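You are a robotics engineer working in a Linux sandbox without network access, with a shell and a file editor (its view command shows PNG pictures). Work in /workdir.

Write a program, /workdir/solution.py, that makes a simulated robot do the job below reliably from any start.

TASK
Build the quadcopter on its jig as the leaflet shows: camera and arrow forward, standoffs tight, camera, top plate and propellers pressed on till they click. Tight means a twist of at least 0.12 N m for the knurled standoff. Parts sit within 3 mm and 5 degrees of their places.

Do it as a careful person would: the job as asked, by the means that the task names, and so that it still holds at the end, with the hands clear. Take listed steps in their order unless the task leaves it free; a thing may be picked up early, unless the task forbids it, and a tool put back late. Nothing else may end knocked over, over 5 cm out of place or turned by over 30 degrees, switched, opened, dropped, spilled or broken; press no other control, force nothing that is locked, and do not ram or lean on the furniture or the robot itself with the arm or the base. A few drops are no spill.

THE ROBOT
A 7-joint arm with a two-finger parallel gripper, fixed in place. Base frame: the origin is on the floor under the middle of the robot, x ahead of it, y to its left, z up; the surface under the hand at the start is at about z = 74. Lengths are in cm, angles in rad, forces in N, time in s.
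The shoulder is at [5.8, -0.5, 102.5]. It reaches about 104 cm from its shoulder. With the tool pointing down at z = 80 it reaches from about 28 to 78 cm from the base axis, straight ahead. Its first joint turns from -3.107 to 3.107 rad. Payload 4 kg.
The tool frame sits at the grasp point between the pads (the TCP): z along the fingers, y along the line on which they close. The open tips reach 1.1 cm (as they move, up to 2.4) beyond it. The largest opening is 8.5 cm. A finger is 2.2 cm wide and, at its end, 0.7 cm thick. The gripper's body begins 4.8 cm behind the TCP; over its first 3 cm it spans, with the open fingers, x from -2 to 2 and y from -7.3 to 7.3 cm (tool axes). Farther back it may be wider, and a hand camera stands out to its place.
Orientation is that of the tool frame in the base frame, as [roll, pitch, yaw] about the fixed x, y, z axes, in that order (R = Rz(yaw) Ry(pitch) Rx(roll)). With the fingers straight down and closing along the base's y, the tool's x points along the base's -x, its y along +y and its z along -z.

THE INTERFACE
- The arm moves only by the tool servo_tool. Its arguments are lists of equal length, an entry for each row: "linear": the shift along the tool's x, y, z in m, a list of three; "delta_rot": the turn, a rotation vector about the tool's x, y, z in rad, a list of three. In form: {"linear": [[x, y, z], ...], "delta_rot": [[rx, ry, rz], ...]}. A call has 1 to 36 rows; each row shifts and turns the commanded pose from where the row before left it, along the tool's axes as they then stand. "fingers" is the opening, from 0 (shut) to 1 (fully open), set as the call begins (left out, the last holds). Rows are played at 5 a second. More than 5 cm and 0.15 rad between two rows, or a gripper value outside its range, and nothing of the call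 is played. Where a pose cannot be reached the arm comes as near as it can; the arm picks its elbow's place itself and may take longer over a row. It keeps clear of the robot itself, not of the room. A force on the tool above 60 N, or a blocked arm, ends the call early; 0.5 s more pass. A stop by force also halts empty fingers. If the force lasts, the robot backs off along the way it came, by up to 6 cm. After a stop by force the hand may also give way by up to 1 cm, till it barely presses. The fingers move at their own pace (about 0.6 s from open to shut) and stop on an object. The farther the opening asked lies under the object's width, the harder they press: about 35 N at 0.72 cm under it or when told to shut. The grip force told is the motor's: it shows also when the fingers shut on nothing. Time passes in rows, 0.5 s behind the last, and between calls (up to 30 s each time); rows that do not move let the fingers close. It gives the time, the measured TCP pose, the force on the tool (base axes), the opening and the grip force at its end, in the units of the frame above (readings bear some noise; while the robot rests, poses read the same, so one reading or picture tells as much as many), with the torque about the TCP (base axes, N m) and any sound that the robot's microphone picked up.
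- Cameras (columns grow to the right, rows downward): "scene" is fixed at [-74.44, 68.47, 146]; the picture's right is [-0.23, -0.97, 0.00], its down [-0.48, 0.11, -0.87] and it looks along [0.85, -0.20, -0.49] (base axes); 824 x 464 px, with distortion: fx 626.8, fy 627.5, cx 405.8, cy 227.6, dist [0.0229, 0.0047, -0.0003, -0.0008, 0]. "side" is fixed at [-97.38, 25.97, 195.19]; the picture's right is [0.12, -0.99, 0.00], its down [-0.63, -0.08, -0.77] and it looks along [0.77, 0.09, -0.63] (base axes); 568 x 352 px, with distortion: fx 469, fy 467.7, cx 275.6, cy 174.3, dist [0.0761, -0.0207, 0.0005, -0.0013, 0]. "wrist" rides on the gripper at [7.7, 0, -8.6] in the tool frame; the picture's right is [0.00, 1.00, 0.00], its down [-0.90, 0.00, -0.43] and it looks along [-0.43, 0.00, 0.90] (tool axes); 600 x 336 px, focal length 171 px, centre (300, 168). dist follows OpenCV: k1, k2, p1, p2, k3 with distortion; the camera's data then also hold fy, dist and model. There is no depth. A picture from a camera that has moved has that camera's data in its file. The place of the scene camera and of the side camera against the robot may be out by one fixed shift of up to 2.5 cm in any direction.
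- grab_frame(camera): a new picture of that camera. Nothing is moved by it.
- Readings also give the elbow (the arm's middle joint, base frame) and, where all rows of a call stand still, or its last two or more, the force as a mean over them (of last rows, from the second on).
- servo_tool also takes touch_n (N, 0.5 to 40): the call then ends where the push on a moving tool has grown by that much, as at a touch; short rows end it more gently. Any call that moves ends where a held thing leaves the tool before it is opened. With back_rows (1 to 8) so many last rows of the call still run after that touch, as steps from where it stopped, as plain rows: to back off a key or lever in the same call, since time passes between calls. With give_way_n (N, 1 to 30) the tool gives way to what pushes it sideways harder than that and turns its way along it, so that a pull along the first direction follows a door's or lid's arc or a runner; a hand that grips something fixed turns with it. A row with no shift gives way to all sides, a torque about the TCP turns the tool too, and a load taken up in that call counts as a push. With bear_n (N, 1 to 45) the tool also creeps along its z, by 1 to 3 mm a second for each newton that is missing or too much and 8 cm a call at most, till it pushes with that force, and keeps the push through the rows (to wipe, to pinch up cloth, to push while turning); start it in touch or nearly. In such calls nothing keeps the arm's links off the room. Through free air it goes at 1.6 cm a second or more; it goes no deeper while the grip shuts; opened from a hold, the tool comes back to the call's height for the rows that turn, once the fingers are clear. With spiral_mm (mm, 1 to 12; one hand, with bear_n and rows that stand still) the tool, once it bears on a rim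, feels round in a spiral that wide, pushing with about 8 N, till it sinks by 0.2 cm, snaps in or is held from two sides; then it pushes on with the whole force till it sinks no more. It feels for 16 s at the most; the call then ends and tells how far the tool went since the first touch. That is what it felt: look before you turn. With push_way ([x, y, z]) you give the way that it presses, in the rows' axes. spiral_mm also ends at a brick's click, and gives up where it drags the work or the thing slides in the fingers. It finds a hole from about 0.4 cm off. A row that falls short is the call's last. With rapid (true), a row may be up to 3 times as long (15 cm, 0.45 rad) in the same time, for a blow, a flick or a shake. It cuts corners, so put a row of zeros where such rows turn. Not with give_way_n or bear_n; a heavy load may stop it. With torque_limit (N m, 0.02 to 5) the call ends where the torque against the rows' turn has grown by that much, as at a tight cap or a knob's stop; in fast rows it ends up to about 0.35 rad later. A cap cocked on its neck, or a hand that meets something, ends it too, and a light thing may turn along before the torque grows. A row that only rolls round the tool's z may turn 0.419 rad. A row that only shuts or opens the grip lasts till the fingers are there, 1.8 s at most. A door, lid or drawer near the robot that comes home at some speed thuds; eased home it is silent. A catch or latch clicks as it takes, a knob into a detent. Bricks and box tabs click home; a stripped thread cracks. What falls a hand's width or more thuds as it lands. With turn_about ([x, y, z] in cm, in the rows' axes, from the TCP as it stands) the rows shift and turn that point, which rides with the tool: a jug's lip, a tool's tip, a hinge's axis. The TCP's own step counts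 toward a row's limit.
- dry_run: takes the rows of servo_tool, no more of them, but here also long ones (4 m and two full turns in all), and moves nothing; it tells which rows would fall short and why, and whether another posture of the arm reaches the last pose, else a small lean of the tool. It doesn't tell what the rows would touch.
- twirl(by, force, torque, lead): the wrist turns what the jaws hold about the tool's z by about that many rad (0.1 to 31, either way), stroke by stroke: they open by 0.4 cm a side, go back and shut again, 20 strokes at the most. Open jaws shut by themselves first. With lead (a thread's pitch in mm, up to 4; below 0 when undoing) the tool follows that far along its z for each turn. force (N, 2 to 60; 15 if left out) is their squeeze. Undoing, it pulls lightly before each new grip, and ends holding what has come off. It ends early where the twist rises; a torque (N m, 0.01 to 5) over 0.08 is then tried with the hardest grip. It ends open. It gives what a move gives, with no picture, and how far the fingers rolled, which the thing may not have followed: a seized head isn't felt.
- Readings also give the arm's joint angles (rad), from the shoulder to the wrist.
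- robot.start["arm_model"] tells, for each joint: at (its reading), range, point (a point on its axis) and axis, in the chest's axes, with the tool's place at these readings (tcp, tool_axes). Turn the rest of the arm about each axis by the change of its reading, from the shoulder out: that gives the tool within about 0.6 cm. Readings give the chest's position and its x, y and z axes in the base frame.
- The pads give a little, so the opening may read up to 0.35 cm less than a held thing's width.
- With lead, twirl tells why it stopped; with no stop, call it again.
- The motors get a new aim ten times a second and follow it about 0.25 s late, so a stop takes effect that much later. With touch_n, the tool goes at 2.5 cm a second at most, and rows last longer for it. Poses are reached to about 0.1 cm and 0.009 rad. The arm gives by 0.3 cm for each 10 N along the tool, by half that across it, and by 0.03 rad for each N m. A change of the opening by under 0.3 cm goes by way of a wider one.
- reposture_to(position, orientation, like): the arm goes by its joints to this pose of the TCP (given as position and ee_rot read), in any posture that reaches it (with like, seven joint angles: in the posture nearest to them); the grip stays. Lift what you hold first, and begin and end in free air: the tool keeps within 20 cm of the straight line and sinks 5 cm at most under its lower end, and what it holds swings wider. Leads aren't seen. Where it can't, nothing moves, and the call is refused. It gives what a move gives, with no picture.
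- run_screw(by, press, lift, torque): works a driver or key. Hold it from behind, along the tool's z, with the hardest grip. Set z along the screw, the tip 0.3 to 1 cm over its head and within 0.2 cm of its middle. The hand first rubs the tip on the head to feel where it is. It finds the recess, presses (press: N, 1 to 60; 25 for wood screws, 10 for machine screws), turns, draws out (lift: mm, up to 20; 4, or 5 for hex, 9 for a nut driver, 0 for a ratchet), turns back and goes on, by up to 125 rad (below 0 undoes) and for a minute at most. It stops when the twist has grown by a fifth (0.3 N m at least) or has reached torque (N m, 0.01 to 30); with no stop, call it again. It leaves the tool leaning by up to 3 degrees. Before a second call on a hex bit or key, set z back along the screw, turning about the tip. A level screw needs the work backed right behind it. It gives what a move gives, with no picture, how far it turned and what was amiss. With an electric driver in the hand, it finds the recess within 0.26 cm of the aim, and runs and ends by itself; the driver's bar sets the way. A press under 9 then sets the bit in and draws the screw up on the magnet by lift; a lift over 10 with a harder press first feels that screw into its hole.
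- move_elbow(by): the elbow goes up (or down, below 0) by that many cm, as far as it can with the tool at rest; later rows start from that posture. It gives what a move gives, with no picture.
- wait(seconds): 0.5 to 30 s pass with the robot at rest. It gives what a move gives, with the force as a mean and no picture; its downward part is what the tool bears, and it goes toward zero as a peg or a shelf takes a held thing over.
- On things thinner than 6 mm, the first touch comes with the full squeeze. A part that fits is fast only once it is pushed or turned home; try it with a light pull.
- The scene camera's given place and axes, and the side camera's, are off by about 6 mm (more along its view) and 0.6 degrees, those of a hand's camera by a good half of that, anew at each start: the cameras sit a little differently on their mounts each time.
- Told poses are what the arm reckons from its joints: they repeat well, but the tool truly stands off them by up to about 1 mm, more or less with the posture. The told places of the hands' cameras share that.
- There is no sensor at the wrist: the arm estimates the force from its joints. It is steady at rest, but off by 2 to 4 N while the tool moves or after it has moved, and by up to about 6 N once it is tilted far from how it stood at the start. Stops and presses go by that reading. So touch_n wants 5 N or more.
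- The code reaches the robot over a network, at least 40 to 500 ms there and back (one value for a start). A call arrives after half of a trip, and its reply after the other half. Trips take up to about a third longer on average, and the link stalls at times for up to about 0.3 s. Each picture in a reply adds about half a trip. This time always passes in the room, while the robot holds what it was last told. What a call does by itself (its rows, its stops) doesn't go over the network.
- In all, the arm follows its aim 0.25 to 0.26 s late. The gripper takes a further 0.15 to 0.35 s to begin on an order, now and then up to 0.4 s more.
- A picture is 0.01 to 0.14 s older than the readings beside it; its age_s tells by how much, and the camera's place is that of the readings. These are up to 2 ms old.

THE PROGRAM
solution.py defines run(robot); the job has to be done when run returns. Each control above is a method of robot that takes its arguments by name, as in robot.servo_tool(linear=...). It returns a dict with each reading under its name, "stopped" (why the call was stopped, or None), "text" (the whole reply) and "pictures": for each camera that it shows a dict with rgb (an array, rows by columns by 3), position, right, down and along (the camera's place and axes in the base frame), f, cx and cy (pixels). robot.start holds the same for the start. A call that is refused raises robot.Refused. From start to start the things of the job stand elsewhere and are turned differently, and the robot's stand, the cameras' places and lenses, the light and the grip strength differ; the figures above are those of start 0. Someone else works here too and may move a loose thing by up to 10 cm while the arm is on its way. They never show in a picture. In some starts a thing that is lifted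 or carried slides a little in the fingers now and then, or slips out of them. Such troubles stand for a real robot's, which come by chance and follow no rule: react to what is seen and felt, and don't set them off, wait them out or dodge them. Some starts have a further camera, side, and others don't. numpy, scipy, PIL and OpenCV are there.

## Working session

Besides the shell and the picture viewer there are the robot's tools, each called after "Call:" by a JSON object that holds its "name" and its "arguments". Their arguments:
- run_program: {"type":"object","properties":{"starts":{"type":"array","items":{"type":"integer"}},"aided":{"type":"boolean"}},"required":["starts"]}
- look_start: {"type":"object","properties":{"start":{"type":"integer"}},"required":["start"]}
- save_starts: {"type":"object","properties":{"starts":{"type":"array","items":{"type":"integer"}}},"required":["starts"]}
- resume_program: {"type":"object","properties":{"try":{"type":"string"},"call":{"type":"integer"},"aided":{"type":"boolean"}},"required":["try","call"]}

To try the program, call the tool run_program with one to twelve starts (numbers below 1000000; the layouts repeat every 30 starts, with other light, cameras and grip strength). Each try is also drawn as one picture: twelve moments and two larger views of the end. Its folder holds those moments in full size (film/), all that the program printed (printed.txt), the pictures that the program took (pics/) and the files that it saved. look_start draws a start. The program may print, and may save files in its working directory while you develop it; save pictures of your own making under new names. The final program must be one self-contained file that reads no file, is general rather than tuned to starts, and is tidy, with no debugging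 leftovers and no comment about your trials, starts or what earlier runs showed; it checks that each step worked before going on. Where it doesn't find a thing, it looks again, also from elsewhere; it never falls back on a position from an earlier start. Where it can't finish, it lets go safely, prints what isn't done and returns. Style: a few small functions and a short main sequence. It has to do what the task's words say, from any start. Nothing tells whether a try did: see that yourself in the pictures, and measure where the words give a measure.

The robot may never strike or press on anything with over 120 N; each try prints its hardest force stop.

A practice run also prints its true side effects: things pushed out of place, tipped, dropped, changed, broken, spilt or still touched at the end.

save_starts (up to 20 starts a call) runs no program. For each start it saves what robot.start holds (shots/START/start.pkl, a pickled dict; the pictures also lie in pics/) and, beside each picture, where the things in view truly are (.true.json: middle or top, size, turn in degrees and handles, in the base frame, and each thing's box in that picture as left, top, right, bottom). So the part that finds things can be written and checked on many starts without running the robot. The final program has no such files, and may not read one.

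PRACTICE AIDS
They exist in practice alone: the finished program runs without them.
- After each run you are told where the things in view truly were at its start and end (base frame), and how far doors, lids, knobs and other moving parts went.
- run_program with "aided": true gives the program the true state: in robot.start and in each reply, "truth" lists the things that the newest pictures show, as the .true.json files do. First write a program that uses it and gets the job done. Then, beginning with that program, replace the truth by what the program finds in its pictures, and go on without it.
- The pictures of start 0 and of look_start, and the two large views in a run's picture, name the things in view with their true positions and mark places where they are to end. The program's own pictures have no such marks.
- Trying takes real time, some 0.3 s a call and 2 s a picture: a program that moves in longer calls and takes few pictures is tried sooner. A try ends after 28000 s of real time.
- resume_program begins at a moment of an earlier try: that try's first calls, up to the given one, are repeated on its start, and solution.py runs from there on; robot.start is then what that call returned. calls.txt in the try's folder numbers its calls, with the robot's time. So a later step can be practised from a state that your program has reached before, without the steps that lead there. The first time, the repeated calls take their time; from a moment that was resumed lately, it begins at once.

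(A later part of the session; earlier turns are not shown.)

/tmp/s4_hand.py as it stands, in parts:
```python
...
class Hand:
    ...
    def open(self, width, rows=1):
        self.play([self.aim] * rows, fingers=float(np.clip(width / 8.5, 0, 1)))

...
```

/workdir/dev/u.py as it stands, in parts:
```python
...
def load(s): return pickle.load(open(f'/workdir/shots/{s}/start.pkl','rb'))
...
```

```bash
cd /workdir/dev && head -5 ../runs/022_start9/log.txt | cut -c1-200; grep -n "GYM" ../runs/022_start9/log.txt; n=$(grep -n "GYM" ../runs/022_start9/log.txt | sed -n 2p | cut -d: -f1); sed -n "$n,$((n+70))p" ../runs/022_start9/log.txt | cut -c1-300
```

```text
[1] jig 0.72 (47.5 33.4 73.79 y-135 t0)
[6]  joints [-0.03  0.78 -0.85  1.48  0.26  1.01  1.21]
[7] calibrated (47.2 33.1 74.00 y-135 t0) [-0.1 1.4 -1.7 -0.2 0.3 -0.0] [-0.9 -0.4  0. ] [0.72 0.64 0.87 0.92 0.73 0.86 0.86]
[8]  joints [ 1.29  0.75 -0.93  1.36  0.6   1.32  1.11]
[9]  joints [ 1.03  0.74 -0.88  1.36  0.56  1.3   1.14]
9:[22] == GYM red propeller t 64
36:[43] == GYM blue arm t 219
276:[67] == GYM speed controller t 654
596:[67] == GYM red propeller t 1066
[43] == GYM blue arm t 219
[46]  fit blue arm (-9.7 9.2 0.61 y-74 t0) sup 0.83 T(0 0 -0 t0)
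[46]  plan aside at 14.0 -0.1 3.3 w 2.8 lean 10 cost 7.54
[47]  hover col 0.81 sup 0.87 n 196
[47]  fit blue arm (-9.7 9.2 0.61 y-74 t0) sup 0.84 T(0 0 -0 t0)
[47]  shut 2.81 of 2.82 [ 0.  1. -0.]
[48]  held [0.0 -0.2 0.1 -0.1 -0.8 -0.2] sup 0.95 w 2.81 T(-0 -0 -0 t0)
[49]  joints [ 0.78  1.31  0.98  1.37  0.25  0.55 -1.7 ]
[49]  held [0.0 -0.0 -0.1 0.0 -0.1 -0.0] sup 0.91 w 2.81 T(0 -0 -0 t70)
[49]  aside (21.6 46.5 1.51 y167 t70) [0.4 1.5 -0.5 -0.4 -0.6 -0.0] [ 2. -5.  0.]
[49]  straight [ 0.5   0.4  -0.14  1.58  0.06  1.17 -0.05]
[52]  fit blue arm (21.3 46.1 1.04 y168 t97) sup 0.66 T(0 -1 -0 t96)
[52]  plan aside at 9.5 -1.8 0.4 w 0.7 lean 90 cost 3.14
[53]  hover col 0.72 sup 0.53 n 187
[53]  fit blue arm (21.4 46.1 1.03 y168 t98) sup 0.70 T(0 -1 0 t96)
[53]  shut 0.84 of 0.73 [-1. -0. -1.]
[54]  held [-0.1 -0.5 0.1 -0.3 0.6 -0.3] sup 0.70 w 0.84 T(0 0 -0 t98)
[55]  held [-0.0 -0.1 0.1 -0.0 0.1 0.0] sup 0.57 w 0.84 T(0 -0 0 t148)
[55]  aside (21.6 42.1 2.86 y147 t149) [-0.2 0.5 -0.7 -0.1 -0.2 -0.3] [ 2. -5.  1.]
[58]  fit blue arm (22.0 42.3 0.88 y143 t96) sup 0.69 T(-0 -1 0 t96)
[58]  plan aside at 9.5 -1.8 0.4 w 0.7 lean 90 cost 3.13
[59]  hover col 0.71 sup 0.53 n 187
[59]  fit blue arm (22.0 42.3 0.96 y143 t97) sup 0.65 T(-0 -1 0 t96)
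[59]  shut 0.84 of 0.73 [-1. -1.  0.]
[60]  held [-0.1 0.7 0.1 0.3 0.2 -0.0] sup 0.72 w 0.84 T(-0 -0 -0 t97)
[61]  joints [ 0.6   1.25  0.73  1.15  0.42  0.98 -0.34]
[61]  held [-0.0 -0.0 0.1 -0.1 0.1 0.1] sup 0.61 w 0.84 T(0 0 0 t149)
[61]  aside (21.6 43.1 2.86 y148 t149) [0.5 -0.6 -1.4 0.1 -0.4 0.4] [ 1. -5.  0.]
[64]  fit blue arm (22.1 43.5 0.88 y145 t96) sup 0.69 T(0 -0 0 t96)
[64]  plan aside at 9.5 -1.8 0.4 w 0.7 lean 90 cost 3.13
[65]  hover col 0.74 sup 0.55 n 183
[65]  fit blue arm (22.1 43.5 0.91 y145 t96) sup 0.68 T(0 -0 0 t96)
[65]  shut 0.84 of 0.73 [ 0.  0. -1.]
[66]  held [0.1 -0.5 0.1 -0.2 -0.1 0.0] sup 0.73 w 0.84 T(0 0 -0 t96)
[67]  joints [ 2.13  0.88  0.02  2.02 -1.73 -1.03  1.85]
[67]  held [0.1 -0.0 0.2 0.0 0.2 0.0] sup 0.71 w 0.84 T(-0 0 0 t149)
[67]  aside (18.3 -28.6 2.85 y-104 t149) [0.1 1.1 -2.0 0.7 0.1 0.0] [ 5.  1. -2.]
[67] refused [ 2.38  0.63 -0.12  1.9  -2.13 -1.37  1.83] it found no way there; nothing moved
[67] refused [ 2.67  0.46  0.3   1.8  -2.28 -1.39  2.18] it found no way there; nothing moved
[67] refused [ 2.68  0.34  0.3   1.62 -2.27 -1.58  2.4 ] it found no way there; nothing moved
[67]  straight [ 2.68  0.34  0.3   1.62 -2.27 -1.58  2.4 ]
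[67] travel short out of reach, approached as far as the arm can: row 6 (row 6: the arm would meet the robot's body; short by 1.2 cm and 0.052 rad) [ 2.85  0.28  0.83  1.76 -2.58 -1.2   2.41]
[67] refused [ 2.84  0.28  0.82  1.76 -2.58 -1.2   2.05] it found no way there; nothing moved
[67] refused [ 2.84  0.28  0.82  1.76 -2.58 -1.2   2.05] it found no way there; nothing moved
[67] refused [ 3.02  0.26  1.07  1.58 -2.65 -1.36  2.24] it found no way there; nothing moved
[67]  straight [ 3.02  0.26  1.07  1.58 -2.65 -1.36  2.24]
[67] travel short out of reach, approached as far as the arm can: row 2 (row 2: the arm would meet the robot's body; short by 1.5 cm and 0.087 rad) [ 3.02  0.26  1.07  1.58 -2.65 -1.35  2.24]
[67] refused [ 3.02  0.26  1.07  1.58 -2.65 -1.35  1.91] it found no way there; nothing moved
[67] refused [ 3.02  0.26  1.07  1.58 -2.65 -1.35  1.91] it found no way there; nothing moved
[67] refused [ 3.02  0.26  1.07  1.58 -2.65 -1.35  1.91] it found no way there; nothing moved
[67]  straight [ 3.02  0.26  1.07  1.58 -2.65 -1.35  1.91]
[67] !! the arm does not get there 
[67] refused [ 3.04  0.27  1.11  1.58 -2.67 -1.35  1.64] it found no way there; nothing moved
[67] refused [ 3.04  0.27  1.11  1.58 -2.67 -1.35  1.64] it found no way there; nothing moved
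[67] refused [ 3.04  0.27  1.11  1.58 -2.67 -1.35  1.64] it found no way there; nothing moved
[67]  straight [ 3.04  0.27  1.11  1.58 -2.67 -1.35  1.64]
[67] travel short out of reach, approached as far as the arm can: row 2 (row 2: the arm would meet the robot's body; short by 1.0 cm and 0.087 rad) [ 3.04  0.27  1.11  1.58 -2.66 -1.35  1.63]
[67] refused [ 3.04  0.27  1.11  1.58 -2.67 -1.35  1.39] it found no way there; nothing moved
[67] refused [ 3.04  0.26  1.11  1.58 -2.67 -1.35  1.39] it found no way there; nothing moved
[67] refused [ 3.04  0.26  1.11  1.58 -2.67 -1.35  1.39] it found no way there; nothing moved
[67]  straight [ 3.04  0.26  1.11  1.58 -2.67 -1.35  1.39]
[67] travel short out of reach, approached as far as the arm can: row 2 (row 2: the arm would meet the robot's body; short by 1.4 cm and 0.105 rad) [ 3.04  0.26  1.11  1.58 -2.67 -1.35  1.39]
[67] refused [ 3.06  0.28  1.14  1.58 -2.68 -1.34  1.19] it found no way there; nothing moved
[67] refused [ 3.06  0.28  1.14  1.58 -2.68 -1.34  1.19] it found no way there; nothing moved
[67] refused [ 3.06  0.28  1.14  1.58 -2.68 -1.34  1.19] it found no way there; nothing moved
[67]  straight [ 3.06  0.28  1.14  1.58 -2.68 -1.34  1.19]
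[67] refused [ 3.05  0.27  1.12  1.58 -2.67 -1.35  1.  ] it found no way there; nothing moved
[67] refused [ 3.05  0.27  1.12  1.58 -2.67 -1.35  1.  ] it found no way there; nothing moved
[67] refused [ 3.05  0.27  1.12  1.58 -2.67 -1.35  1.  ] it found no way there; nothing moved
[67]  straight [ 3.05  0.27  1.12  1.58 -2.67 -1.35  1.  ]
[67] travel short out of reach, approached as far as the arm can: row 2 (row 2: the arm would meet the robot's body; short by 0.9 cm and 0.087 rad) [ 3.05  0.27  1.12  1.58 -2.67 -1.35  1.  ]
```

```bash
cd /workdir/dev && cat s5_find.py; grep -c refused ../runs/0{17,21,22}_start*/log.txt | grep -v ":0"; python3 - <<'E'
import pickle,numpy as np
d=pickle.load(open('/workdir/shots/0/start.pkl','rb'))
print(d['arm_model']); print([k for k in d])
for s in range(30):
    d=pickle.load(open(f'/workdir/shots/{s}/start.pkl','rb')); print(s,np.round(d['joint angles'],2),np.round(d['position']),d['chest position'])
E
```

```text
# ---------------------------------------------------------------- finding the jig

BENCH_HEIGHT = 74.0
JIG = Shape(jig_pieces(), 0.25)
BENCH = Shape([box((-20, 16), (-52, 52), (-1, 0), GREY)], 20)
LENS, LINE_OF_SIGHT = np.array([7.7, 0, -8.6]), np.array([-0.43, 0, 0.9])


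def over(radius, azimuth, z, roll):
    """The tool pointing down, placed about the shoulder."""
    return tool_pose(SHOULDER * [1, 1, 0] + polar(radius, azimuth, z), azimuth + roll)


def facing(point, heading, lean, z):
    """The tool at height z, with the point in the middle of its picture."""
    T = tool_pose((0, 0, 0), heading) @ pose(turn=lean * Y)
    lens, sight = place(T, LENS), place(T, LINE_OF_SIGHT)
    return shifted(T, point + sight * (z + lens[2] - point[2]) / sight[2] - lens)


def spots(image, radius):
    """How much a round spot stands out from its surroundings."""
    span = np.arange(-int(radius) - 5, int(radius) + 6)
    away = np.hypot(*np.meshgrid(span, span))
    inner, ring = away < radius - 0.5, (away > radius + 1) & (away < radius + 5)
    return cv2.filter2D(image, -1, inner / inner.sum() - ring / ring.sum())


def peaks(image, apart, count):
    rows, columns = np.nonzero(image >= cv2.dilate(image, np.ones((apart, apart))))
    order = np.argsort(-image[rows, columns])[:count]
    return list(zip(rows[order], columns[order]))


def find_jig(view, cell=0.3):
    """The hub and its four posts are yellower than what is round them."""
    span = np.arange(-50, 50, cell)
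    grid = np.dstack([*np.meshgrid(view.eye[0] + span, view.eye[1] + span), np.full((len(span),) * 2, BENCH_HEIGHT + 2.6)])
    colours = view.colours(view.pixels(grid))
    yellow = (colours[..., :2].min(-1) - colours[..., 2]) / (colours.max(-1) + 0.2) * view.lookup(view.open, grid)
    yellow = np.float32(np.clip(yellow, -0.03, 0.13))
    hubs = spots(yellow, 3.4 / cell)
    posts = np.pad(cv2.dilate(spots(yellow, 1.1 / cell), np.ones((3, 3))), 50)
    angles = np.arange(0, np.pi / 2, 0.015)[:, None] + DIAGONALS
    down, right = (np.int32((14 / cell * f(angles)).round()) + 50 for f in (np.sin, np.cos))
    guesses = []
    for row, column in peaks(hubs, 9, 20):
        scores = posts[row + down, column + right].clip(0).sum(1) + 2 * hubs[row, column]
        guesses.append((scores.max(), pose(grid[row, column] - 2.6 * Z, (angles[scores.argmax(), 0] - np.pi / 4) * Z)))
    fits = [fit(JIG, T, [view], slack=(1, 1, 1, .02, .02, .1))[0] for _, T in sorted(guesses, key=lambda g: -g[0])[:3]]
    jig, share = max((front(T, [view]) for T in fits), key=lambda found: found[1])
    note('jig', round(share, 2), fp(jig))  #dev
    return jig if share > 0.3 else None


def front(jig, views):
    """Turn the jig's pose so that the arrow fits. Where the arrow is hidden, the front is toward the robot."""
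    turned = [jig @ yawed(quarter) for quarter in QUARTERS]
    shares = [support([Edges(JIG, T, view, (), 2) for view in views], T) for T in turned]
    best = np.argmax([share + 0.06 * T[:3, 0] @ unit(SHOULDER - T[:3, 3]) for share, T in zip(shares, turned)])
    return turned[best], shares[best]


def calibrate(jig, views):
    """Fit the jig's pose and the camera's mount together."""
    mount = views[0].mount
    mount.tie(views)
    for reach in (12, 9, 7, 5, 4, 3, 2, 2):
        H, g = np.diag([1, 1, 1, 1e6, 1e6, 1, 1, 1, 1, 1e3, 1e3, 1e3]), np.zeros(12)
        g[3:5] = 1e6 * swing(Z, jig[:3, 2])[:2]
        found = [Edges(JIG, jig, view, (), reach) for view in views]
        for edges in found:
            misfit, J = edges.misfit(jig), np.hstack(edges.slopes(jig, jig[:3, 3]))
            weighted = J.T * edges.weights(misfit, 0.6 * reach)
            H, g = H + weighted @ J, g + weighted @ misfit
        step = -np.linalg.solve(H, g)
        jig, mount.error = nudged(jig, step[:6], jig[:3, 3]), mount.error @ pose(step[6:9], step[9:])
    note('calibrated', fp(jig), fm(gap(mount.error, np.eye(4), np.zeros(3))), (mount.shift * 10).round(1), np.round([support([e], jig) for e in found], 2))  #dev
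    return front(jig, views)


def locate_jig(hand):
    any(hand.unfold(over(radius, 0.35, z, 0)) for radius, z in ((42, 104), (45, 115), (55, 110)))
    for radius, azimuth in ((42, .35), (46, .8), (44, -.2), (52, .35), (46, 1.3), (46, -.8)):
        hand.go(over(radius, azimuth, 104, 0), fingers=1)
        views = [hand.look()]
        jig = find_jig(views[0])
        if jig is None:
            continue
        ahead = bearing(jig @ DOWN)
        for roll, lean, z in ((0, -.3, 17), (-1.3, .35, 18), (-2.4, -.45, 13), (0, 0, 13), (1.3, .35, 18), (2.4, -.45, 13)):
            hand.go(facing(place(jig, 2.5 * Z), ahead + roll, lean, jig[2, 3] + z))
            views.append(hand.look((BENCH, jig)))
        jig, share = calibrate(jig, views)
        if share > 0.35:
            return jig, views
        hand.mount.error = np.eye(4)
        hand.go(shifted(hand.aim, 15 * Z))
    return None, []
../runs/017_start2/log.txt:3
../runs/021_start1/log.txt:7
../runs/021_start18/log.txt:3
../runs/021_start25/log.txt:3
../runs/022_start11/log.txt:13
../runs/022_start17/log.txt:40
../runs/022_start2/log.txt:3
../runs/022_start7/log.txt:3
../runs/022_start9/log.txt:522
{'at': [-0.4119, 0.60912, -0.943, 1.36345, 0.48887, 1.40935, 2.62166], 'range': [[-3.05433, 3.05433], [-2.19911, 2.19911], [-3.05433, 3.05433], [0.03491, 2.53073], [-3.05433, 3.05433], [-2.04204, 2.04204], [-3.05433, 3.05433]], 'point': [[6.0, 0.0, -12.84], [5.78, -0.49, 0.0], [16.56, -5.9, 17.25], [27.35, -10.2, 34.8], [44.98, 0.52, 31.76], [54.05, 5.72, 30.07], [54.05, 5.73, 13.32]], 'axis': [[0.0, 0.0, 1.0], [0.4004, 0.9163, 0.0], [-0.5243, 0.2291, -0.8201], [-0.373, 0.804, 0.4631], [-0.8571, -0.4897, 0.1601], [-0.4962, 0.8682, -0.0005], [-0.0008, 0.0002, 1.0]], 'slides': [False, False, False, False, False, False, False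], 'tcp': [54.06, 5.73, -0.88], 'tool_axes': [[-1.0, 0.0007, -0.0008], [0.0007, 1.0, -0.0002], [0.0008, -0.0002, -1.0]]}
['stopped', 'text', 'time_s', 'position', 'ee_rot', 'contact_force', 'ft_torque', 'gripper_width', 'grip_force', 'joint angles', 'elbow', 'chest position', 'chest axes', 'pictures', 'arm_model']
0 [-0.41  0.61 -0.94  1.36  0.49  1.41  2.62] [ 54.   6. 102.] [0.0, 0.0, 102.48]
1 [ 0.06  0.27 -0.55  1.45  0.14  1.46  2.53] [ 42.  18. 109.] [0.0, -0.01, 102.47]
2 [ 1.65  0.16 -0.01  1.55  0.    1.44  1.48] [  3.  38. 109.] [0.01, -0.01, 102.49]
3 [ 0.98  0.31 -0.03  1.6   0.01  1.24  2.13] [ 29.  36. 101.] [-0.0, -0.01, 102.49]
4 [-0.2   0.43 -0.84  1.38  0.32  1.47  2.52] [ 48.  15. 107.] [-0.01, -0.01, 102.5]
5 [ 1.11  0.31 -0.02  1.55  0.    1.28  2.02] [ 25.  39. 102.] [-0.0, -0.02, 102.47]
6 [ 0.41  0.52  0.77  1.44 -0.36  1.32 -2.75] [ 54.  -3. 100.] [-0.0, 0.0, 102.49]
7 [ 0.95  0.27 -0.05  1.57  0.01  1.3   2.14] [ 29.  35. 104.] [0.0, -0.01, 102.48]
8 [-0.36  0.41 -1.07  1.53  0.36  1.41  2.4 ] [ 44.  15. 106.] [0.02, 0.0, 102.46]
9 [-0.18  0.4  -0.78  1.64  0.3   1.22  2.48] [ 45.  15. 100.] [-0.01, -0.01, 102.48]
10 [ 0.64  0.52 -0.13  1.21  0.06  1.42  2.39] [ 45.  34. 103.] [-0.01, 0.0, 102.48]
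11 [-0.45  0.42 -1.04  1.5   0.36  1.43  2.54] [ 46.  10. 106.] [-0.01, -0.0, 102.48]
12 [ 0.92  0.26 -0.03  1.42  0.01  1.46  2.19] [ 31.  34. 109.] [-0.01, -0.02, 102.49]
13 [ 0.72  0.29 -0.08  1.62  0.02  1.23  2.34] [ 36.  29. 101.] [-0.01, -0.01, 102.49]
14 [ 2.17 -0.75  1.37  1.51  0.74  1.75  2.43] [ 46.  -2. 109.] [-0.0, -0.0, 102.49]
15 [ 0.42  0.26 -0.32  1.48  0.08  1.41  2.4 ] [ 38.  25. 107.] [0.02, 0.01, 102.47]
16 [ 1.06  0.34 -0.01  1.48  0.    1.32  2.07] [ 27.  39. 104.] [-0.02, -0.0, 102.47]
17 [ 0.61  0.44 -0.09  1.18  0.04  1.52  2.44] [ 44.  31. 108.] [0.0, 0.0, 102.47]
18 [ 1.33  0.34 -0.08  1.44  0.03  1.37  1.73] [ 14.  44. 105.] [0.01, 0.01, 102.49]
19 [-0.64  0.41  0.14  1.48 -0.06  1.25 -2.35] [ 41. -31. 100.] [-0.01, -0.01, 102.48]
20 [-0.82  0.44 -1.35  1.61  0.42  1.44  2.57] [ 43.   4. 106.] [0.0, 0.0, 102.49]
21 [ 1.24  0.32 -0.02  1.48  0.    1.35  1.88] [ 19.  42. 105.] [0.0, 0.03, 102.48]
22 [ 1.06  0.28 -0.02  1.53  0.    1.34  2.06] [ 26.  37. 105.] [-0.0, -0.0, 102.47]
23 [ 1.56  0.33  0.03  1.38 -0.01  1.42  1.62] [  8.  45. 107.] [-0.02, 0.0, 102.46]
24 [ 0.49  0.34 -0.26  1.58  0.09  1.24  2.37] [ 39.  27. 101.] [-0.01, -0.02, 102.47]
25 [1.49 0.35 0.   1.43 0.   1.36 1.65] [  9.  45. 104.] [0.0, -0.01, 102.48]
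26 [-0.05  0.3  -0.62  1.57  0.18  1.33  2.55] [ 43.  16. 105.] [-0.01, 0.0, 102.5]
27 [-0.08  0.29 -0.71  1.76  0.2   1.17  2.45] [ 39.  17. 100.] [0.01, 0.01, 102.48]
28 [-0.55  0.26 -1.08  1.62  0.24  1.4   2.58] [ 40.  11. 107.] [0.0, -0.0, 102.49]
29 [ 1.62  0.26 -0.01  1.4  -0.    1.48  1.51] [  3.  42. 109.] [-0.01, -0.0, 102.49]
```

```bash
cd /workdir/dev && grep -n '!!' ../runs/022_start{2,6,7,8,11,12,13,15,17}/log.txt | cut -c1-220; grep -n -i "force" ../runs/022_start7/log.txt | cut -c1-250; grep -n -i "60\.\|force" ../runs/022_start7/calls.txt | head
```

```text
../runs/022_start2/log.txt:79:[71] !! the part has moved 
../runs/022_start8/log.txt:61:[65] !! the part has moved 
../runs/022_start8/log.txt:79:[82] !! the part slipped out stopped in row 17: the held thing left the tool
../runs/022_start8/log.txt:119:[113] !! the part has moved 
../runs/022_start11/log.txt:76:[65] !! the part has moved 
../runs/022_start11/log.txt:94:[78] !! the part has moved 
../runs/022_start11/log.txt:208:[346] !! the grip has the wrong width 
../runs/022_start12/log.txt:47:[53] !! the part has moved 
../runs/022_start12/log.txt:54:[60] !! the part slipped out 
../runs/022_start12/log.txt:118:[112] !! the grip has the wrong width 
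../runs/022_start15/log.txt:121:[98] !! the fingers met something stopped in row 3: TOUCH
../runs/022_start17/log.txt:158:[102] !! the arm does not get there 
228:228 460.9 s servo_tool
```

```bash
cd /workdir/dev && sed -n 55,215p ../runs/022_start11/log.txt | cut -c1-200
```

```text
[59]  shut 2.80 of 2.82 [0. 0. 1.]
[60]  joints [ 1.86  0.93  0.79  1.38 -0.77  1.28 -0.44]
[60]  held [0.2 -1.0 -0.2 0.0 -0.8 0.1] sup 0.95 w 2.80 T(0 -0 -1 t0)
[61]  joints [ 2.83  1.5   1.35  1.84 -0.62  0.52 -1.12]
[61]  held [0.0 -0.2 0.0 -0.1 0.3 -0.0] sup 0.93 w 2.80 T(0 -0 -0 t71)
[61]  aside (13.3 -50.8 1.48 y75 t70) [-0.3 -0.2 0.4 0.2 -0.2 -0.2] [ 2. -0.  1.]
[61] refused [ 3.06  0.99  1.11  1.74  0.25  0.94 -1.54] it found no way there; nothing moved
[61] refused [ 3.06  0.78  1.1   1.64  0.42  1.13 -1.51] it found no way there; nothing moved
[61] refused [ 3.06  0.63  1.1   1.47  0.51  1.34 -1.4 ] it found no way there; nothing moved
[61]  straight [ 3.06  0.63  1.1   1.47  0.51  1.34 -1.4 ]
[61] travel short out of reach, approached as far as the arm can: row 10 (row 10: the arm would meet the robot's body; short by 2.3 cm and 0.087 rad) [ 2.58  0.56  0.97  1.57 -0.04  1.06 -1.38]
[61] refused [ 2.58  0.56  0.98  1.57 -0.04  1.06 -1.17] it found no way there; nothing moved
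[61] refused [ 2.61  0.53  1.04  1.48 -0.04  1.18 -1.13] it found no way there; nothing moved
[61] refused [ 2.61  0.51  1.16  1.21 -0.08  1.46 -1.02] it found no way there; nothing moved
[61]  straight [ 2.61  0.51  1.16  1.21 -0.08  1.46 -1.02]
[62]  joints [ 2.14  0.84  1.04  1.46 -0.74  1.27 -1.03]
[63]  joints [ 2.19  0.99  1.    1.19 -0.8   1.35 -1.28]
[64]  joints [ 1.93  1.08  0.96  0.96 -0.82  1.44 -1.19]
[64]  fit blue arm (13.6 -50.7 0.82 y73 t105) sup 0.55 T(-2 -0 -3 t96)
[64]  plan aside at 9.5 1.8 0.4 w 0.7 lean 90 cost 3.01
[65]  hover col 0.38 sup 0.10 n 150
[65] !! the part has moved 
[65] refused [ 2.12  0.82  0.76  1.14 -0.25  1.34  0.5 ] it found no way there; nothing moved
[65] refused [ 2.08  0.77  0.78  0.89 -0.23  1.61  0.51] it found no way there; nothing moved
[65]  straight [ 2.21 -0.32  0.3   2.22  0.96  0.22 -0.93]
[65] travel short out of reach, approached as far as the arm can: row 5 (row 5: the arm would meet the robot's body; short by 1.0 cm and 0.035 rad) [ 2.84  0.1   1.42  1.86 -0.51  0.65  0.56]
[65]  straight [ 1.48  0.4  -0.1   1.58  0.05  1.17 -0.04]
[68] look round [ 18. -43.   1.] [('red ar', 0.7), ('blue a', 0.32), ('stando', 0.64)]
[71]  fit blue arm (13.8 -50.8 0.97 y74 t96) sup 0.70 T(-0 0 -0 t96)
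[71]  plan aside at 9.5 1.8 0.4 w 0.7 lean 90 cost 2.82
[72]  hover col 0.60 sup 0.65 n 86
[72]  fit blue arm (13.8 -50.8 0.97 y73 t96) sup 0.71 T(-0 0 -0 t96)
[72]  shut 0.84 of 0.73 [-0.  1.  1.]
[73]  held [0.4 -0.6 -0.1 -0.1 -0.1 0.0] sup 0.71 w 0.84 T(0 0 -1 t96)
[74]  held [0.2 -0.0 -0.2 0.1 0.2 -0.1] sup 0.73 w 0.84 T(0 -0 1 t149)
[74]  aside (16.6 -53.4 2.85 y86 t149) [-0.2 -0.3 -1.1 -0.1 0.1 0.2] [1. 0. 1.]
[77]  fit blue arm (16.1 -53.4 0.79 y90 t105) sup 0.57 T(-2 -0 -5 t96)
[77]  plan aside at 9.5 1.8 0.4 w 0.7 lean 90 cost 1.41
[78]  hover col 0.33 sup 0.11 n 150
[78] !! the part has moved 
[80]  joints [ 1.07  0.72 -0.8   1.45  0.54  1.2   0.24]
[81]  joints [ 1.49  0.92 -0.75  1.    0.58  1.4   0.08]
[81] look round [ 18. -45.   1.] [('red ar', 0.71), ('blue a', 0.43), ('stando', 0.62)]
[81] refused [ 1.5   0.9  -0.75  0.97  0.56  1.44  0.08] it found no way there; nothing moved
[81] refused [ 1.57  0.86 -0.74  0.68  0.54  1.72  0.16] it found no way there; nothing moved
[81] refused [ 1.68  0.84 -0.69  0.32  0.56  2.04  0.27] it found no way there; nothing moved
[81]  straight [ 1.68  0.84 -0.69  0.32  0.56  2.04  0.27]
[84]  fit blue arm (-11.5 -37.7 -0.01 y-83 t0) sup 0.87 T(-1 -0 -0 t0)
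[84] == GYM speed controller t 501
[86]  joints [ 1.13  0.68 -0.75  1.49  0.48  1.16 -0.03]
[87] look round [ 18. -45.   1.] [('red ar', 0.73), ('blue a', 0.39), ('stando', 0.61)]
[89]  joints [ 1.17  0.65 -0.73  1.52  0.47  1.14 -0.2 ]
[90] look round [ 18. -45.   1.] [('red ar', 0.67), ('blue a', 0.37), ('stando', 0.61)]
[91]  joints [ 1.34  0.82 -1.08  1.35  0.71  1.38  1.04]
[92]  joints [ 1.08  0.8  -1.04  1.36  0.69  1.36  1.05]
[93]  joints [ 0.8   0.79 -1.02  1.36  0.67  1.35  1.07]
[94]  joints [ 0.55  0.77 -0.96  1.35  0.62  1.33  1.1 ]
[95]  joints [ 0.29  0.75 -0.92  1.35  0.59  1.32  1.12]
[96]  joints [ 0.03  0.74 -0.88  1.36  0.57  1.3   1.14]
[97]  joints [-0.22  0.71 -0.81  1.36  0.52  1.28  1.18]
[98]  joints [-0.47  0.7  -0.76  1.36  0.48  1.27  1.2 ]
[99]  joints [-0.72  0.68 -0.71  1.36  0.44  1.25  1.23]
[105]  joints [ 1.5   0.84 -0.71  0.9   0.51  1.54 -0.27]
[105] leaflet (-17.6 -0.5 -0.00 y-3 t0) missing [('speed controller', 1)] weak []
[105] refused [ 1.5   0.85 -0.72  0.9   0.52  1.54 -0.24] it found no way there; nothing moved
[105] refused [ 1.54  0.83 -0.71  0.75  0.5   1.68 -0.19] it found no way there; nothing moved
[105]  straight [ 2.2  -0.32  0.29  2.22  0.94  0.22 -0.92]
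[106]  joints [ 2.84 -1.06  1.9   1.02  0.96  1.59 -0.35]
[107]  joints [ 2.62 -0.84  1.76  1.75  0.87  1.31 -0.78]
[107] travel short out of reach, approached as far as the arm can: row 6 (row 6: joint 1 at its end (1 is at the shoulder); short by 0.5 cm and 0.0 rad) [ 3.06 -1.2   1.61  1.08  1.23  1.71 -0.74]
[107]  straight [ 0.39  0.39 -0.04  1.58  0.02  1.16 -0.01]
[108] look round [10. 25.  1.] [('blue p', 0.79), ('blue p', 0.74), ('flight', 0.38), ('top pl', 0.71), ('bottom', 0.24)]
[111] look round [-12.  25.   1.] [('blue p', 0.77), ('camera', 0.63)]
[114] look round [10. 50.  1.] [('blue p', 0.6), ('blue p', 0.57), ('clamp ', 0.85), ('top pl', 0.75)]
[117] look round [-12.  50.   1.] [('blue p', 0.6)]
[120] look round [10.  0.  1.] [('red ar', 0.53), ('red pr', 0.56), ('speed ', 0.3)]
[123]  not found speed controller (8.5 18.5 1.48 y180 t15) inf T(5 6 -3 t0)
[126] look round [ 9. 18.  2.] [('red pr', 0.47), ('flight', 0.36), ('top pl', 0.74), ('bottom', 0.28)]
[129] look round [ 18. -45.   1.] [('red ar', 0.62), ('blue a', 0.33), ('stando', 0.7)]
[132] look round [ 18. -45.   1.] [('red ar', 0.61), ('blue a', 0.32), ('stando', 0.69)]
[133]  joints [ 1.45  0.7  -0.77  1.37  0.49  1.27  1.19]
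[134]  joints [ 1.21  0.68 -0.71  1.36  0.45  1.26  1.22]
[147] leaflet (-17.6 -0.5 -0.00 y-3 t0) missing [('speed controller', 1)] weak [('flight controller', np.float64(0.29))]
[150] look round [10. 25.  1.] [('blue p', 0.81), ('blue p', 0.76), ('flight', 0.41), ('speed ', 0.23), ('top pl', 0.69), ('bottom', 0.21)]
[153]  not found speed controller (9.6 17.7 2.63 y-122 t135) inf T(11 11 -9 t0)
[156] look round [10. 18.  3.] [('flight', 0.3), ('top pl', 0.73), ('bottom', 0.36)]
[159] look round [ 18. -45.   1.] [('red ar', 0.67), ('stando', 0.68)]
[162] look round [ 18. -45.   1.] [('red ar', 0.69), ('blue a', 0.33), ('stando', 0.65)]
[177] leaflet (-17.6 -0.5 -0.00 y-3 t0) missing [('speed controller', 1)] weak []
[180] look round [10. 25.  1.] [('blue p', 0.81), ('blue p', 0.77), ('flight', 0.38), ('top pl', 0.74)]
[183] look round [-12.  25.   1.] [('blue p', 0.8), ('camera', 0.65), ('bottom', 0.38)]
[186] look round [10. 50.  1.] [('blue p', 0.6), ('blue p', 0.57), ('clamp ', 0.87), ('top pl', 0.71)]
[189] look round [-12.  50.   1.] [('blue p', 0.58)]
[192] look round [10.  0.  1.] [('red ar', 0.53), ('red pr', 0.54), ('speed ', 0.57)]
[195] look round [-12.   0.   1.] [('red pr', 0.64), ('camera', 0.66), ('red pr', 0.33), ('stando', 0.62)]
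[198] look round [ 10. -25.   1.] [('red ar', 0.72), ('red pr', 0.78), ('stando', 0.61)]
[201] look round [-12. -25.   1.] [('red pr', 0.63), ('stando', 0.64), ('stando', 0.66), ('stando', 0.68)]
[204] look round [ 10. -50.   1.] [('red ar', 0.66), ('blue a', 0.28), ('stando', 0.65)]
[207] look round [-12. -50.   1.] [('red ar', 0.6), ('blue a', 0.43), ('stando', 0.63), ('stando', 0.67)]
[210]  fit speed controller (8.5 18.4 1.12 y0 t0) sup 0.89 T(-0 0 1 t0)
[210]  first blue arm
[213]  fit blue arm (11.5 29.2 8.22 y-118 t132) sup 0.16 
[213]  not found blue arm (11.6 28.5 8.99 y-120 t136) 0.3 
[216] look round [ 9. 22.  4.] [('blue p', 0.81), ('flight', 0.42), ('blue a', 0.06), ('top pl', 0.78), ('bottom', 0.53)]
[219] look round [ 18. -45.   1.] [('red ar', 0.63), ('blue a', 0.18), ('stando', 0.71)]
[222] look round [ 18. -45.   1.] [('red ar', 0.61), ('blue a', 0.3), ('stando', 0.7)]
[237] leaflet (-17.6 -0.5 -0.00 y-3 t0) missing [('speed controller', 1)] weak []
[240] look round [10. 25.  1.] [('blue p', 0.83), ('blue p', 0.75), ('flight', 0.39), ('top pl', 0.74), ('bottom', 0.56)]
[243] look round [-12.  25.   1.] [('blue p', 0.77), ('camera', 0.66)]
[246] look round [10. 50.  1.] [('blue p', 0.61), ('blue p', 0.53), ('clamp ', 0.85), ('top pl', 0.71)]
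[249] look round [-12.  50.   1.] [('blue p', 0.59)]
[252] look round [10.  0.  1.] [('red ar', 0.51), ('red pr', 0.57), ('speed ', 0.26)]
[255] look round [-12.   0.   1.] [('red pr', 0.66), ('camera', 0.67), ('red pr', 0.33), ('stando', 0.65)]
[258] look round [ 10. -25.   1.] [('red ar', 0.7), ('red pr', 0.78), ('stando', 0.61)]
[261] look round [-12. -25.   1.] [('red pr', 0.65), ('stando', 0.59), ('stando', 0.59), ('stando', 0.69)]
[264] look round [ 10. -50.   1.] [('red ar', 0.67), ('blue a', 0.29), ('stando', 0.65)]
[267] look round [-12. -50.   1.] [('blue a', 0.45), ('red ar', 0.55), ('stando', 0.65), ('stando', 0.7)]
[270]  not found speed controller (8.5 18.5 1.46 y-180 t18) inf T(5 7 -3 t0)
[273] look round [ 9. 18.  2.] [('red pr', 0.61), ('flight', 0.35), ('blue a', 0.06), ('top pl', 0.72)]
[276] look round [ 18. -45.   1.] [('red ar', 0.64), ('stando', 0.7)]
[279] look round [ 18. -45.   1.] [('red ar', 0.64), ('stando', 0.7)]
[294] leaflet (-17.6 -0.5 -0.00 y-3 t0) missing [('speed controller', 1)] weak []
[297] look round [10. 25.  1.] [('blue p', 0.8), ('blue p', 0.74), ('flight', 0.41), ('top pl', 0.74)]
[300] look round [-12.  25.   1.] [('blue p', 0.77), ('camera', 0.64), ('bottom', 0.41)]
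[303] look round [10. 50.  1.] [('blue p', 0.61), ('blue p', 0.54), ('clamp ', 0.84), ('top pl', 0.72)]
[306] look round [-12.  50.   1.] [('blue p', 0.58)]
[309] look round [10.  0.  1.] [('red ar', 0.5), ('red pr', 0.53), ('speed ', 0.52)]
[312] look round [-12.   0.   1.] [('red pr', 0.68), ('camera', 0.69), ('red pr', 0.31), ('stando', 0.64)]
[315] look round [ 10. -25.   1.] [('red ar', 0.73), ('red pr', 0.78), ('stando', 0.6)]
[318] look round [-12. -25.   1.] [('red pr', 0.65), ('stando', 0.68), ('stando', 0.63), ('stando', 0.69)]
[321] look round [ 10. -50.   1.] [('red ar', 0.62), ('blue a', 0.2), ('stando', 0.65)]
[324] look round [-12. -50.   1.] [('red ar', 0.56), ('blue a', 0.41), ('stando', 0.63), ('stando', 0.72)]
[327]  fit speed controller (8.5 18.4 1.21 y0 t0) sup 0.90 T(-1 1 -0 t0)
[327] == GYM red propeller t 1434
[330]  fit red propeller (2.6 -7.8 0.57 y-34 t0) sup 0.94 T(0 -1 -0 t0)
[330]  plan aside at 1.2 -0.3 2.2 w 1.8 lean 60 cost 3.05
[331]  joints [ 2.13  1.31  1.01  1.81  0.16  0.44 -1.86]
[331]  hover col 0.92 sup 0.87 n 196
[331]  fit red propeller (2.6 -7.8 0.55 y-34 t0) sup 0.94 T(0 -1 -0 t0)
[331]  shut 1.75 of 1.80 [3. 1. 1.]
[332]  joints [ 2.07  1.28  1.05  1.83  0.19  0.38 -1.8 ]
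[332]  held [-0.1 -1.1 -0.2 0.2 -0.0 0.6] sup 0.89 w 1.75 T(-0 -1 0 t0)
[333]  held [-0.0 -0.0 -0.0 -0.0 -0.0 -0.1] sup 0.80 w 1.75 T(0 0 -0 t121)
[333]  aside (1.3 29.7 5.54 y-139 t121) [0.4 1.4 -0.8 -0.4 0.0 -0.1] [2. 3. 4.]
[336]  fit red propeller (3.7 24.2 0.03 y-119 t0) sup 0.78 T(-0 1 -1 t0)
[336]  first speed controller
[339]  not found speed controller (8.5 18.4 1.21 y0 t0) inf T(-1 1 -0 t0)
[342] look round [ 8. 18.  2.] [('red pr', 0.48), ('flight', 0.31), ('red pr', 0.56), ('blue a', 0.07), ('bottom', 0.26), ('top pl', 0.74)]
[345]  fit red propeller (3.7 24.1 0.03 y-119 t0) sup 0.78 T(0 1 -1 t0)
[345]  plan aside at 0.0 -0.3 3.4 w 1.8 lean 20 cost 15.40
[346]  hover col 0.75 sup 0.73 n 234
[346]  fit red propeller (3.7 24.1 0.03 y-119 t0) sup 0.78 T(0 1 -1 t0)
[346]  shut 2.59 of 1.80 [ 1. -1.  0.]
[346] !! the grip has the wrong width 
[349] look round [ 3. 24.  1.] [('red pr', 0.63), ('blue p', 0.72), ('blue p', 0.81), ('flight', 0.33), ('camera', 0.55), ('blue a', 0.05), ('top pl', 0.73), ('bottom', 0.17)]
[352]  fit red propeller (-8.5 2.3 0.59 y-79 t0) sup 0.96 
[352]  plan aside at 1.2 -0.0 2.2 w 1.8 lean 60 cost 3.36
[353]  joints [ 1.49  1.42  0.81  0.87  0.22  1.24 -1.9 ]
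[353]  hover col 0.92 sup 0.83 n 223
[353]  fit red propeller (-8.5 2.3 0.59 y-79 t0) sup 0.95 
[353]  shut 1.78 of 1.80 [ 3.  0. -1.]
```

```bash
cd /workdir/dev && sed -n 9,175p ../runs/022_start17/log.txt | grep -v "refused\|joints" | cut -c1-220 | awk 'NR<25 || NR>45'
```

```text
[22] == GYM blue propeller t 74
[25]  fit blue propeller (1.1 8.5 0.57 y25 t0) sup 0.93 T(0 0 -0 t0)
[25]  plan aside at 1.0 0.6 2.2 w 1.8 lean 60 cost 3.13
[26]  hover col 0.84 sup 0.89 n 177
[26]  fit blue propeller (1.1 8.5 0.59 y25 t0) sup 0.93 T(0 0 -1 t0)
[26]  shut 1.75 of 1.80 [1. 1. 1.]
[27]  held [-0.0 0.4 0.0 -0.0 0.1 0.3] sup 0.88 w 1.75 T(0 0 -0 t0)
[28]  held [-0.0 0.0 0.1 0.0 -0.6 -0.3] sup 0.88 w 1.75 T(1 0 0 t121)
[28]  aside (14.3 -44.7 5.03 y25 t121) [0.5 -0.2 0.2 0.1 -0.2 -0.3] [1. 0. 2.]
[28]  straight [ 2.28  0.82 -0.18  0.72  1.14  1.97  1.25]
[31]  fit blue propeller (17.2 -45.5 1.54 y-180 t132) sup 0.83 T(0 -0 -1 t135)
[34]  fit blue propeller (17.2 -45.5 1.53 y0 t131) sup 0.81 T(0 -0 -1 t135)
[34]  shove 0.65 (17.2 -45.5 1.53 y0 t131) (17.3 -48.4 2.85 y-180 t180) [ 1.7 -1.7  1.6]
[37]  fit blue propeller (17.3 -44.3 0.93 y-174 t89) sup 0.74 T(-0 0 -0 t90)
[37]  plan aside at -0.0 -1.8 2.3 w 1.8 lean 80 cost 1.80
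[38]  hover col 0.66 sup 0.73 n 207
[38]  fit blue propeller (17.3 -44.3 0.93 y-174 t91) sup 0.81 T(-0 0 -0 t90)
[38]  shut 1.78 of 1.80 [-0.  1. -1.]
[39]  held [-0.8 0.7 0.0 -0.1 0.0 -1.7] sup 0.89 w 1.78 T(-0 1 -0 t90)
[40]  held [-0.2 0.2 0.1 0.2 0.5 0.2] sup 0.94 w 1.78 T(-0 -0 -1 t18)
[40]  aside (14.3 -48.1 0.30 y80 t19) [1.0 -0.4 -0.2 0.0 -0.0 0.0] [1. 1. 1.]
[40]  straight [ 2.92  0.98  1.52  1.2  -0.06  1.24 -0.98]
[43]  fit blue propeller (14.3 -47.9 0.03 y-101 t0) sup 0.91 T(-1 0 -1 t0)
[43] == GYM blue arm t 257
[59]  hover col 0.64 sup 0.63 n 157
[59]  fit blue arm (19.9 -43.5 0.88 y-97 t97) sup 0.63 T(-0 -0 0 t96)
[59]  shut 0.84 of 0.73 [-0. -0.  1.]
[60]  held [-0.2 0.7 1.0 0.5 -0.8 0.3] sup 0.83 w 0.84 T(-1 -0 1 t97)
[61]  held [-0.1 -0.0 0.0 -0.1 0.3 -0.1] sup 0.70 w 0.84 T(-1 -0 1 t149)
[61]  aside (20.5 -39.5 2.85 y-99 t149) [0.6 0.0 -2.1 0.6 0.2 -0.2] [2. 0. 0.]
[61]  straight [3.03 0.93 1.44 1.22 0.05 1.29 0.29]
[64]  fit blue arm (20.3 -39.3 0.76 y-98 t144) sup 0.85 T(-1 0 -1 t144)
[64]  straight [ 2.21 -0.32  0.3   2.22  0.98  0.22 -0.96]
[64] travel short out of reach, approached as far as the arm can: row 5 (row 5: the arm would meet the robot's body; short by 2.7 cm and 0.087 rad) [ 3.02  0.04  1.46  1.93 -0.32  0.54  0.38]
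[64]  straight [ 1.63  0.39 -0.01  1.58  0.    1.16  0.  ]
[67]  fit blue arm (20.3 -39.3 0.72 y-98 t144) sup 0.88 T(-1 0 -1 t144)
[67]  plan aside at 9.5 -1.8 0.4 w 0.7 lean 90 cost 2.44
[68]  hover col 0.67 sup 0.69 n 180
[68]  fit blue arm (20.3 -39.3 0.73 y-98 t143) sup 0.87 T(-0 0 -1 t144)
[68]  shut 0.84 of 0.73 [0. 1. 1.]
[69]  held [-0.2 -0.4 0.2 -0.4 -0.5 -0.0] sup 0.66 w 0.84 T(-0 -0 -0 t144)
[70]  held [-0.2 -0.0 0.2 -0.1 -0.1 0.0] sup 0.66 w 0.84 T(0 0 0 t30)
[70]  aside (21.3 41.6 0.85 y94 t30) [0.7 0.5 2.1 0.3 -0.2 -0.0] [0. 1. 3.]
[70]  straight [-1.05  0.4  -0.14  1.58  0.06  1.17 -0.05]
[73]  fit blue arm (26.8 42.2 0.01 y108 t0) sup 0.84 T(-0 0 -0 t0)
[73] == GYM speed controller t 544
[76]  fit speed controller (9.5 19.0 1.15 y1 t0) sup 0.82 T(0 0 0 t0)
[76]  plan aside at 1.1 -0.0 2.2 w 3.7 lean 60 cost 3.96
[77]  hover col 0.91 sup 0.75 n 168
[77]  fit speed controller (9.5 19.0 1.17 y1 t0) sup 0.81 T(0 0 0 t0)
[77]  shut 3.67 of 3.70 [0. 0. 2.]
[78]  held [0.3 0.1 0.5 -0.0 -1.0 -0.1] sup 0.80 w 3.67 T(0 0 -0 t0)
[79]  held [-0.1 -0.1 0.1 -0.0 -0.0 0.3] sup 0.71 w 3.67 T(0 -1 -0 t110)
[79]  aside (1.8 18.9 2.66 y33 t111) [-0.8 -0.2 -0.5 0.3 -0.1 -0.0] [0. 0. 3.]
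[79]  straight [-0.37  0.4  -0.17  1.58  0.07  1.16 -0.06]
[82]  fit speed controller (3.3 19.8 0.81 y33 t180) sup 0.87 T(-1 0 -0 t180)
[85]  fit speed controller (3.3 19.8 0.81 y33 t180) sup 0.86 T(-1 0 -0 t180)
[85]  plan aside at 0.0 0.0 -1.5 w 3.7 lean 180 cost 6.28
[86]  hover col 0.93 sup 0.85 n 184
[86]  fit speed controller (3.3 19.8 0.81 y33 t180) sup 0.87 T(-1 0 -0 t180)
[86]  shut 3.67 of 3.72 [-0. -0.  0.]
[87]  held [-0.3 0.9 -0.1 0.1 1.5 0.5] sup 0.84 w 3.67 T(0 0 0 t180)
[88]  held [-0.1 -0.0 0.1 -0.0 0.1 -0.1] sup 0.80 w 3.67 T(0 -0 0 t178)
[88]  aside (2.0 19.6 0.81 y-90 t180) [0.4 -0.5 0.2 -0.1 -0.1 0.2] [-0. -1.  1.]
[91]  fit speed controller (2.0 19.7 0.83 y-89 t178) sup 0.84 T(-0 -0 -1 t180)
[91]  plan aside at 2.4 0.0 -1.4 w 3.7 lean 120 cost 3.41
[92]  hover col 0.84 sup 0.74 n 167
[92]  fit speed controller (2.0 19.7 0.81 y-89 t180) sup 0.85 T(-0 -0 -0 t180)
[92]  shut 3.71 of 3.72 [-1.  2. -1.]
[93]  held [-0.3 -0.3 0.0 -0.0 0.6 0.1] sup 0.91 w 3.71 T(1 0 0 t180)
[94]  held [-0.0 0.0 0.3 -0.1 -0.9 0.2] sup 0.91 w 3.71 T(0 -0 -1 t66)
[94]  aside (3.4 20.3 2.32 y34 t67) [0.6 -1.0 -0.1 0.1 0.1 0.3] [2. 2. 0.]
[94]  straight [-0.44  0.4  -0.18  1.58  0.08  1.17 -0.06]
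[97]  fit speed controller (3.7 20.7 0.00 y34 t0) sup 0.89 T(-0 0 -0 t0)
[97] == GYM red propeller t 710
[100]  fit red propeller (13.0 4.5 0.03 y98 t0) sup 0.90 
[100]  plan aside at -1.6 -0.9 2.2 w 1.8 lean 60 cost 5.15
[101]  hover col 0.87 sup 0.83 n 185
[101]  fit red propeller (13.0 4.5 0.03 y98 t0) sup 0.91 
[101]  shut 1.75 of 1.80 [-0.  2. -1.]
[102]  held [-0.4 -0.1 -0.2 1.0 1.8 -2.5] sup 0.88 w 1.75 
[102] travel short out of reach, approached as far as the arm can: row 22 (row 22: joint 7 at its end (1 is at the shoulder); short by 0.3 cm and 0.035 rad) [-0.22  0.69  0.02  2.21  1.51 -0.93 -3.06]
[102]  straight [ 0.74  0.78  1.57  2.14  1.59 -1.88 -3.06]
[102] travel short out of reach, approached as far as the arm can: row 2 (row 2: joint 7 at its end (1 is at the shoulder); short by 0.5 cm and 0.122 rad) [ 0.74  0.77  1.55  2.14  1.6  -1.86 -3.06]
[102]  straight [ 0.91  0.64  1.92  1.78  1.66 -2.05 -3.06]
[102] !! the arm does not get there 
[102] travel short out of reach, approached as far as the arm can: row 2 (row 2: joint 6, 7 at its end (1 is at the shoulder); short by 1.1 cm and 0.122 rad) [ 0.91  0.64  1.92  1.78  1.66 -2.05 -3.06]
[102]  straight [ 1.01  0.42  1.75  1.78  1.81 -1.76 -2.64]
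[102] travel short out of reach, approached as far as the arm can: row 10 (row 10: joint 7 at its end (1 is at the shoulder); short by 2.8 cm and 0.122 rad) [ 0.4   0.9   1.31  1.89  1.59 -2.   -3.06]
[102]  straight [ 0.48  0.6   1.43  1.58  1.67 -2.05 -3.06]
[102] travel short out of reach, approached as far as the arm can: row 2 (row 2: joint 6, 7 at its end (1 is at the shoulder); short by 2.2 cm and 0.052 rad) [ 0.52  0.58  1.45  1.6   1.7  -2.04 -3.06]
[102]  straight [ 0.4   0.42  1.12  1.58  1.85 -1.82 -2.67]
[102] travel short out of reach, approached as far as the arm can: row 13 (row 13: joint 6, 7 at its end (1 is at the shoulder); short by 2.6 cm and 0.052 rad) [ 1.32  1.    1.45  2.15  1.73 -2.05 -3.06]
```

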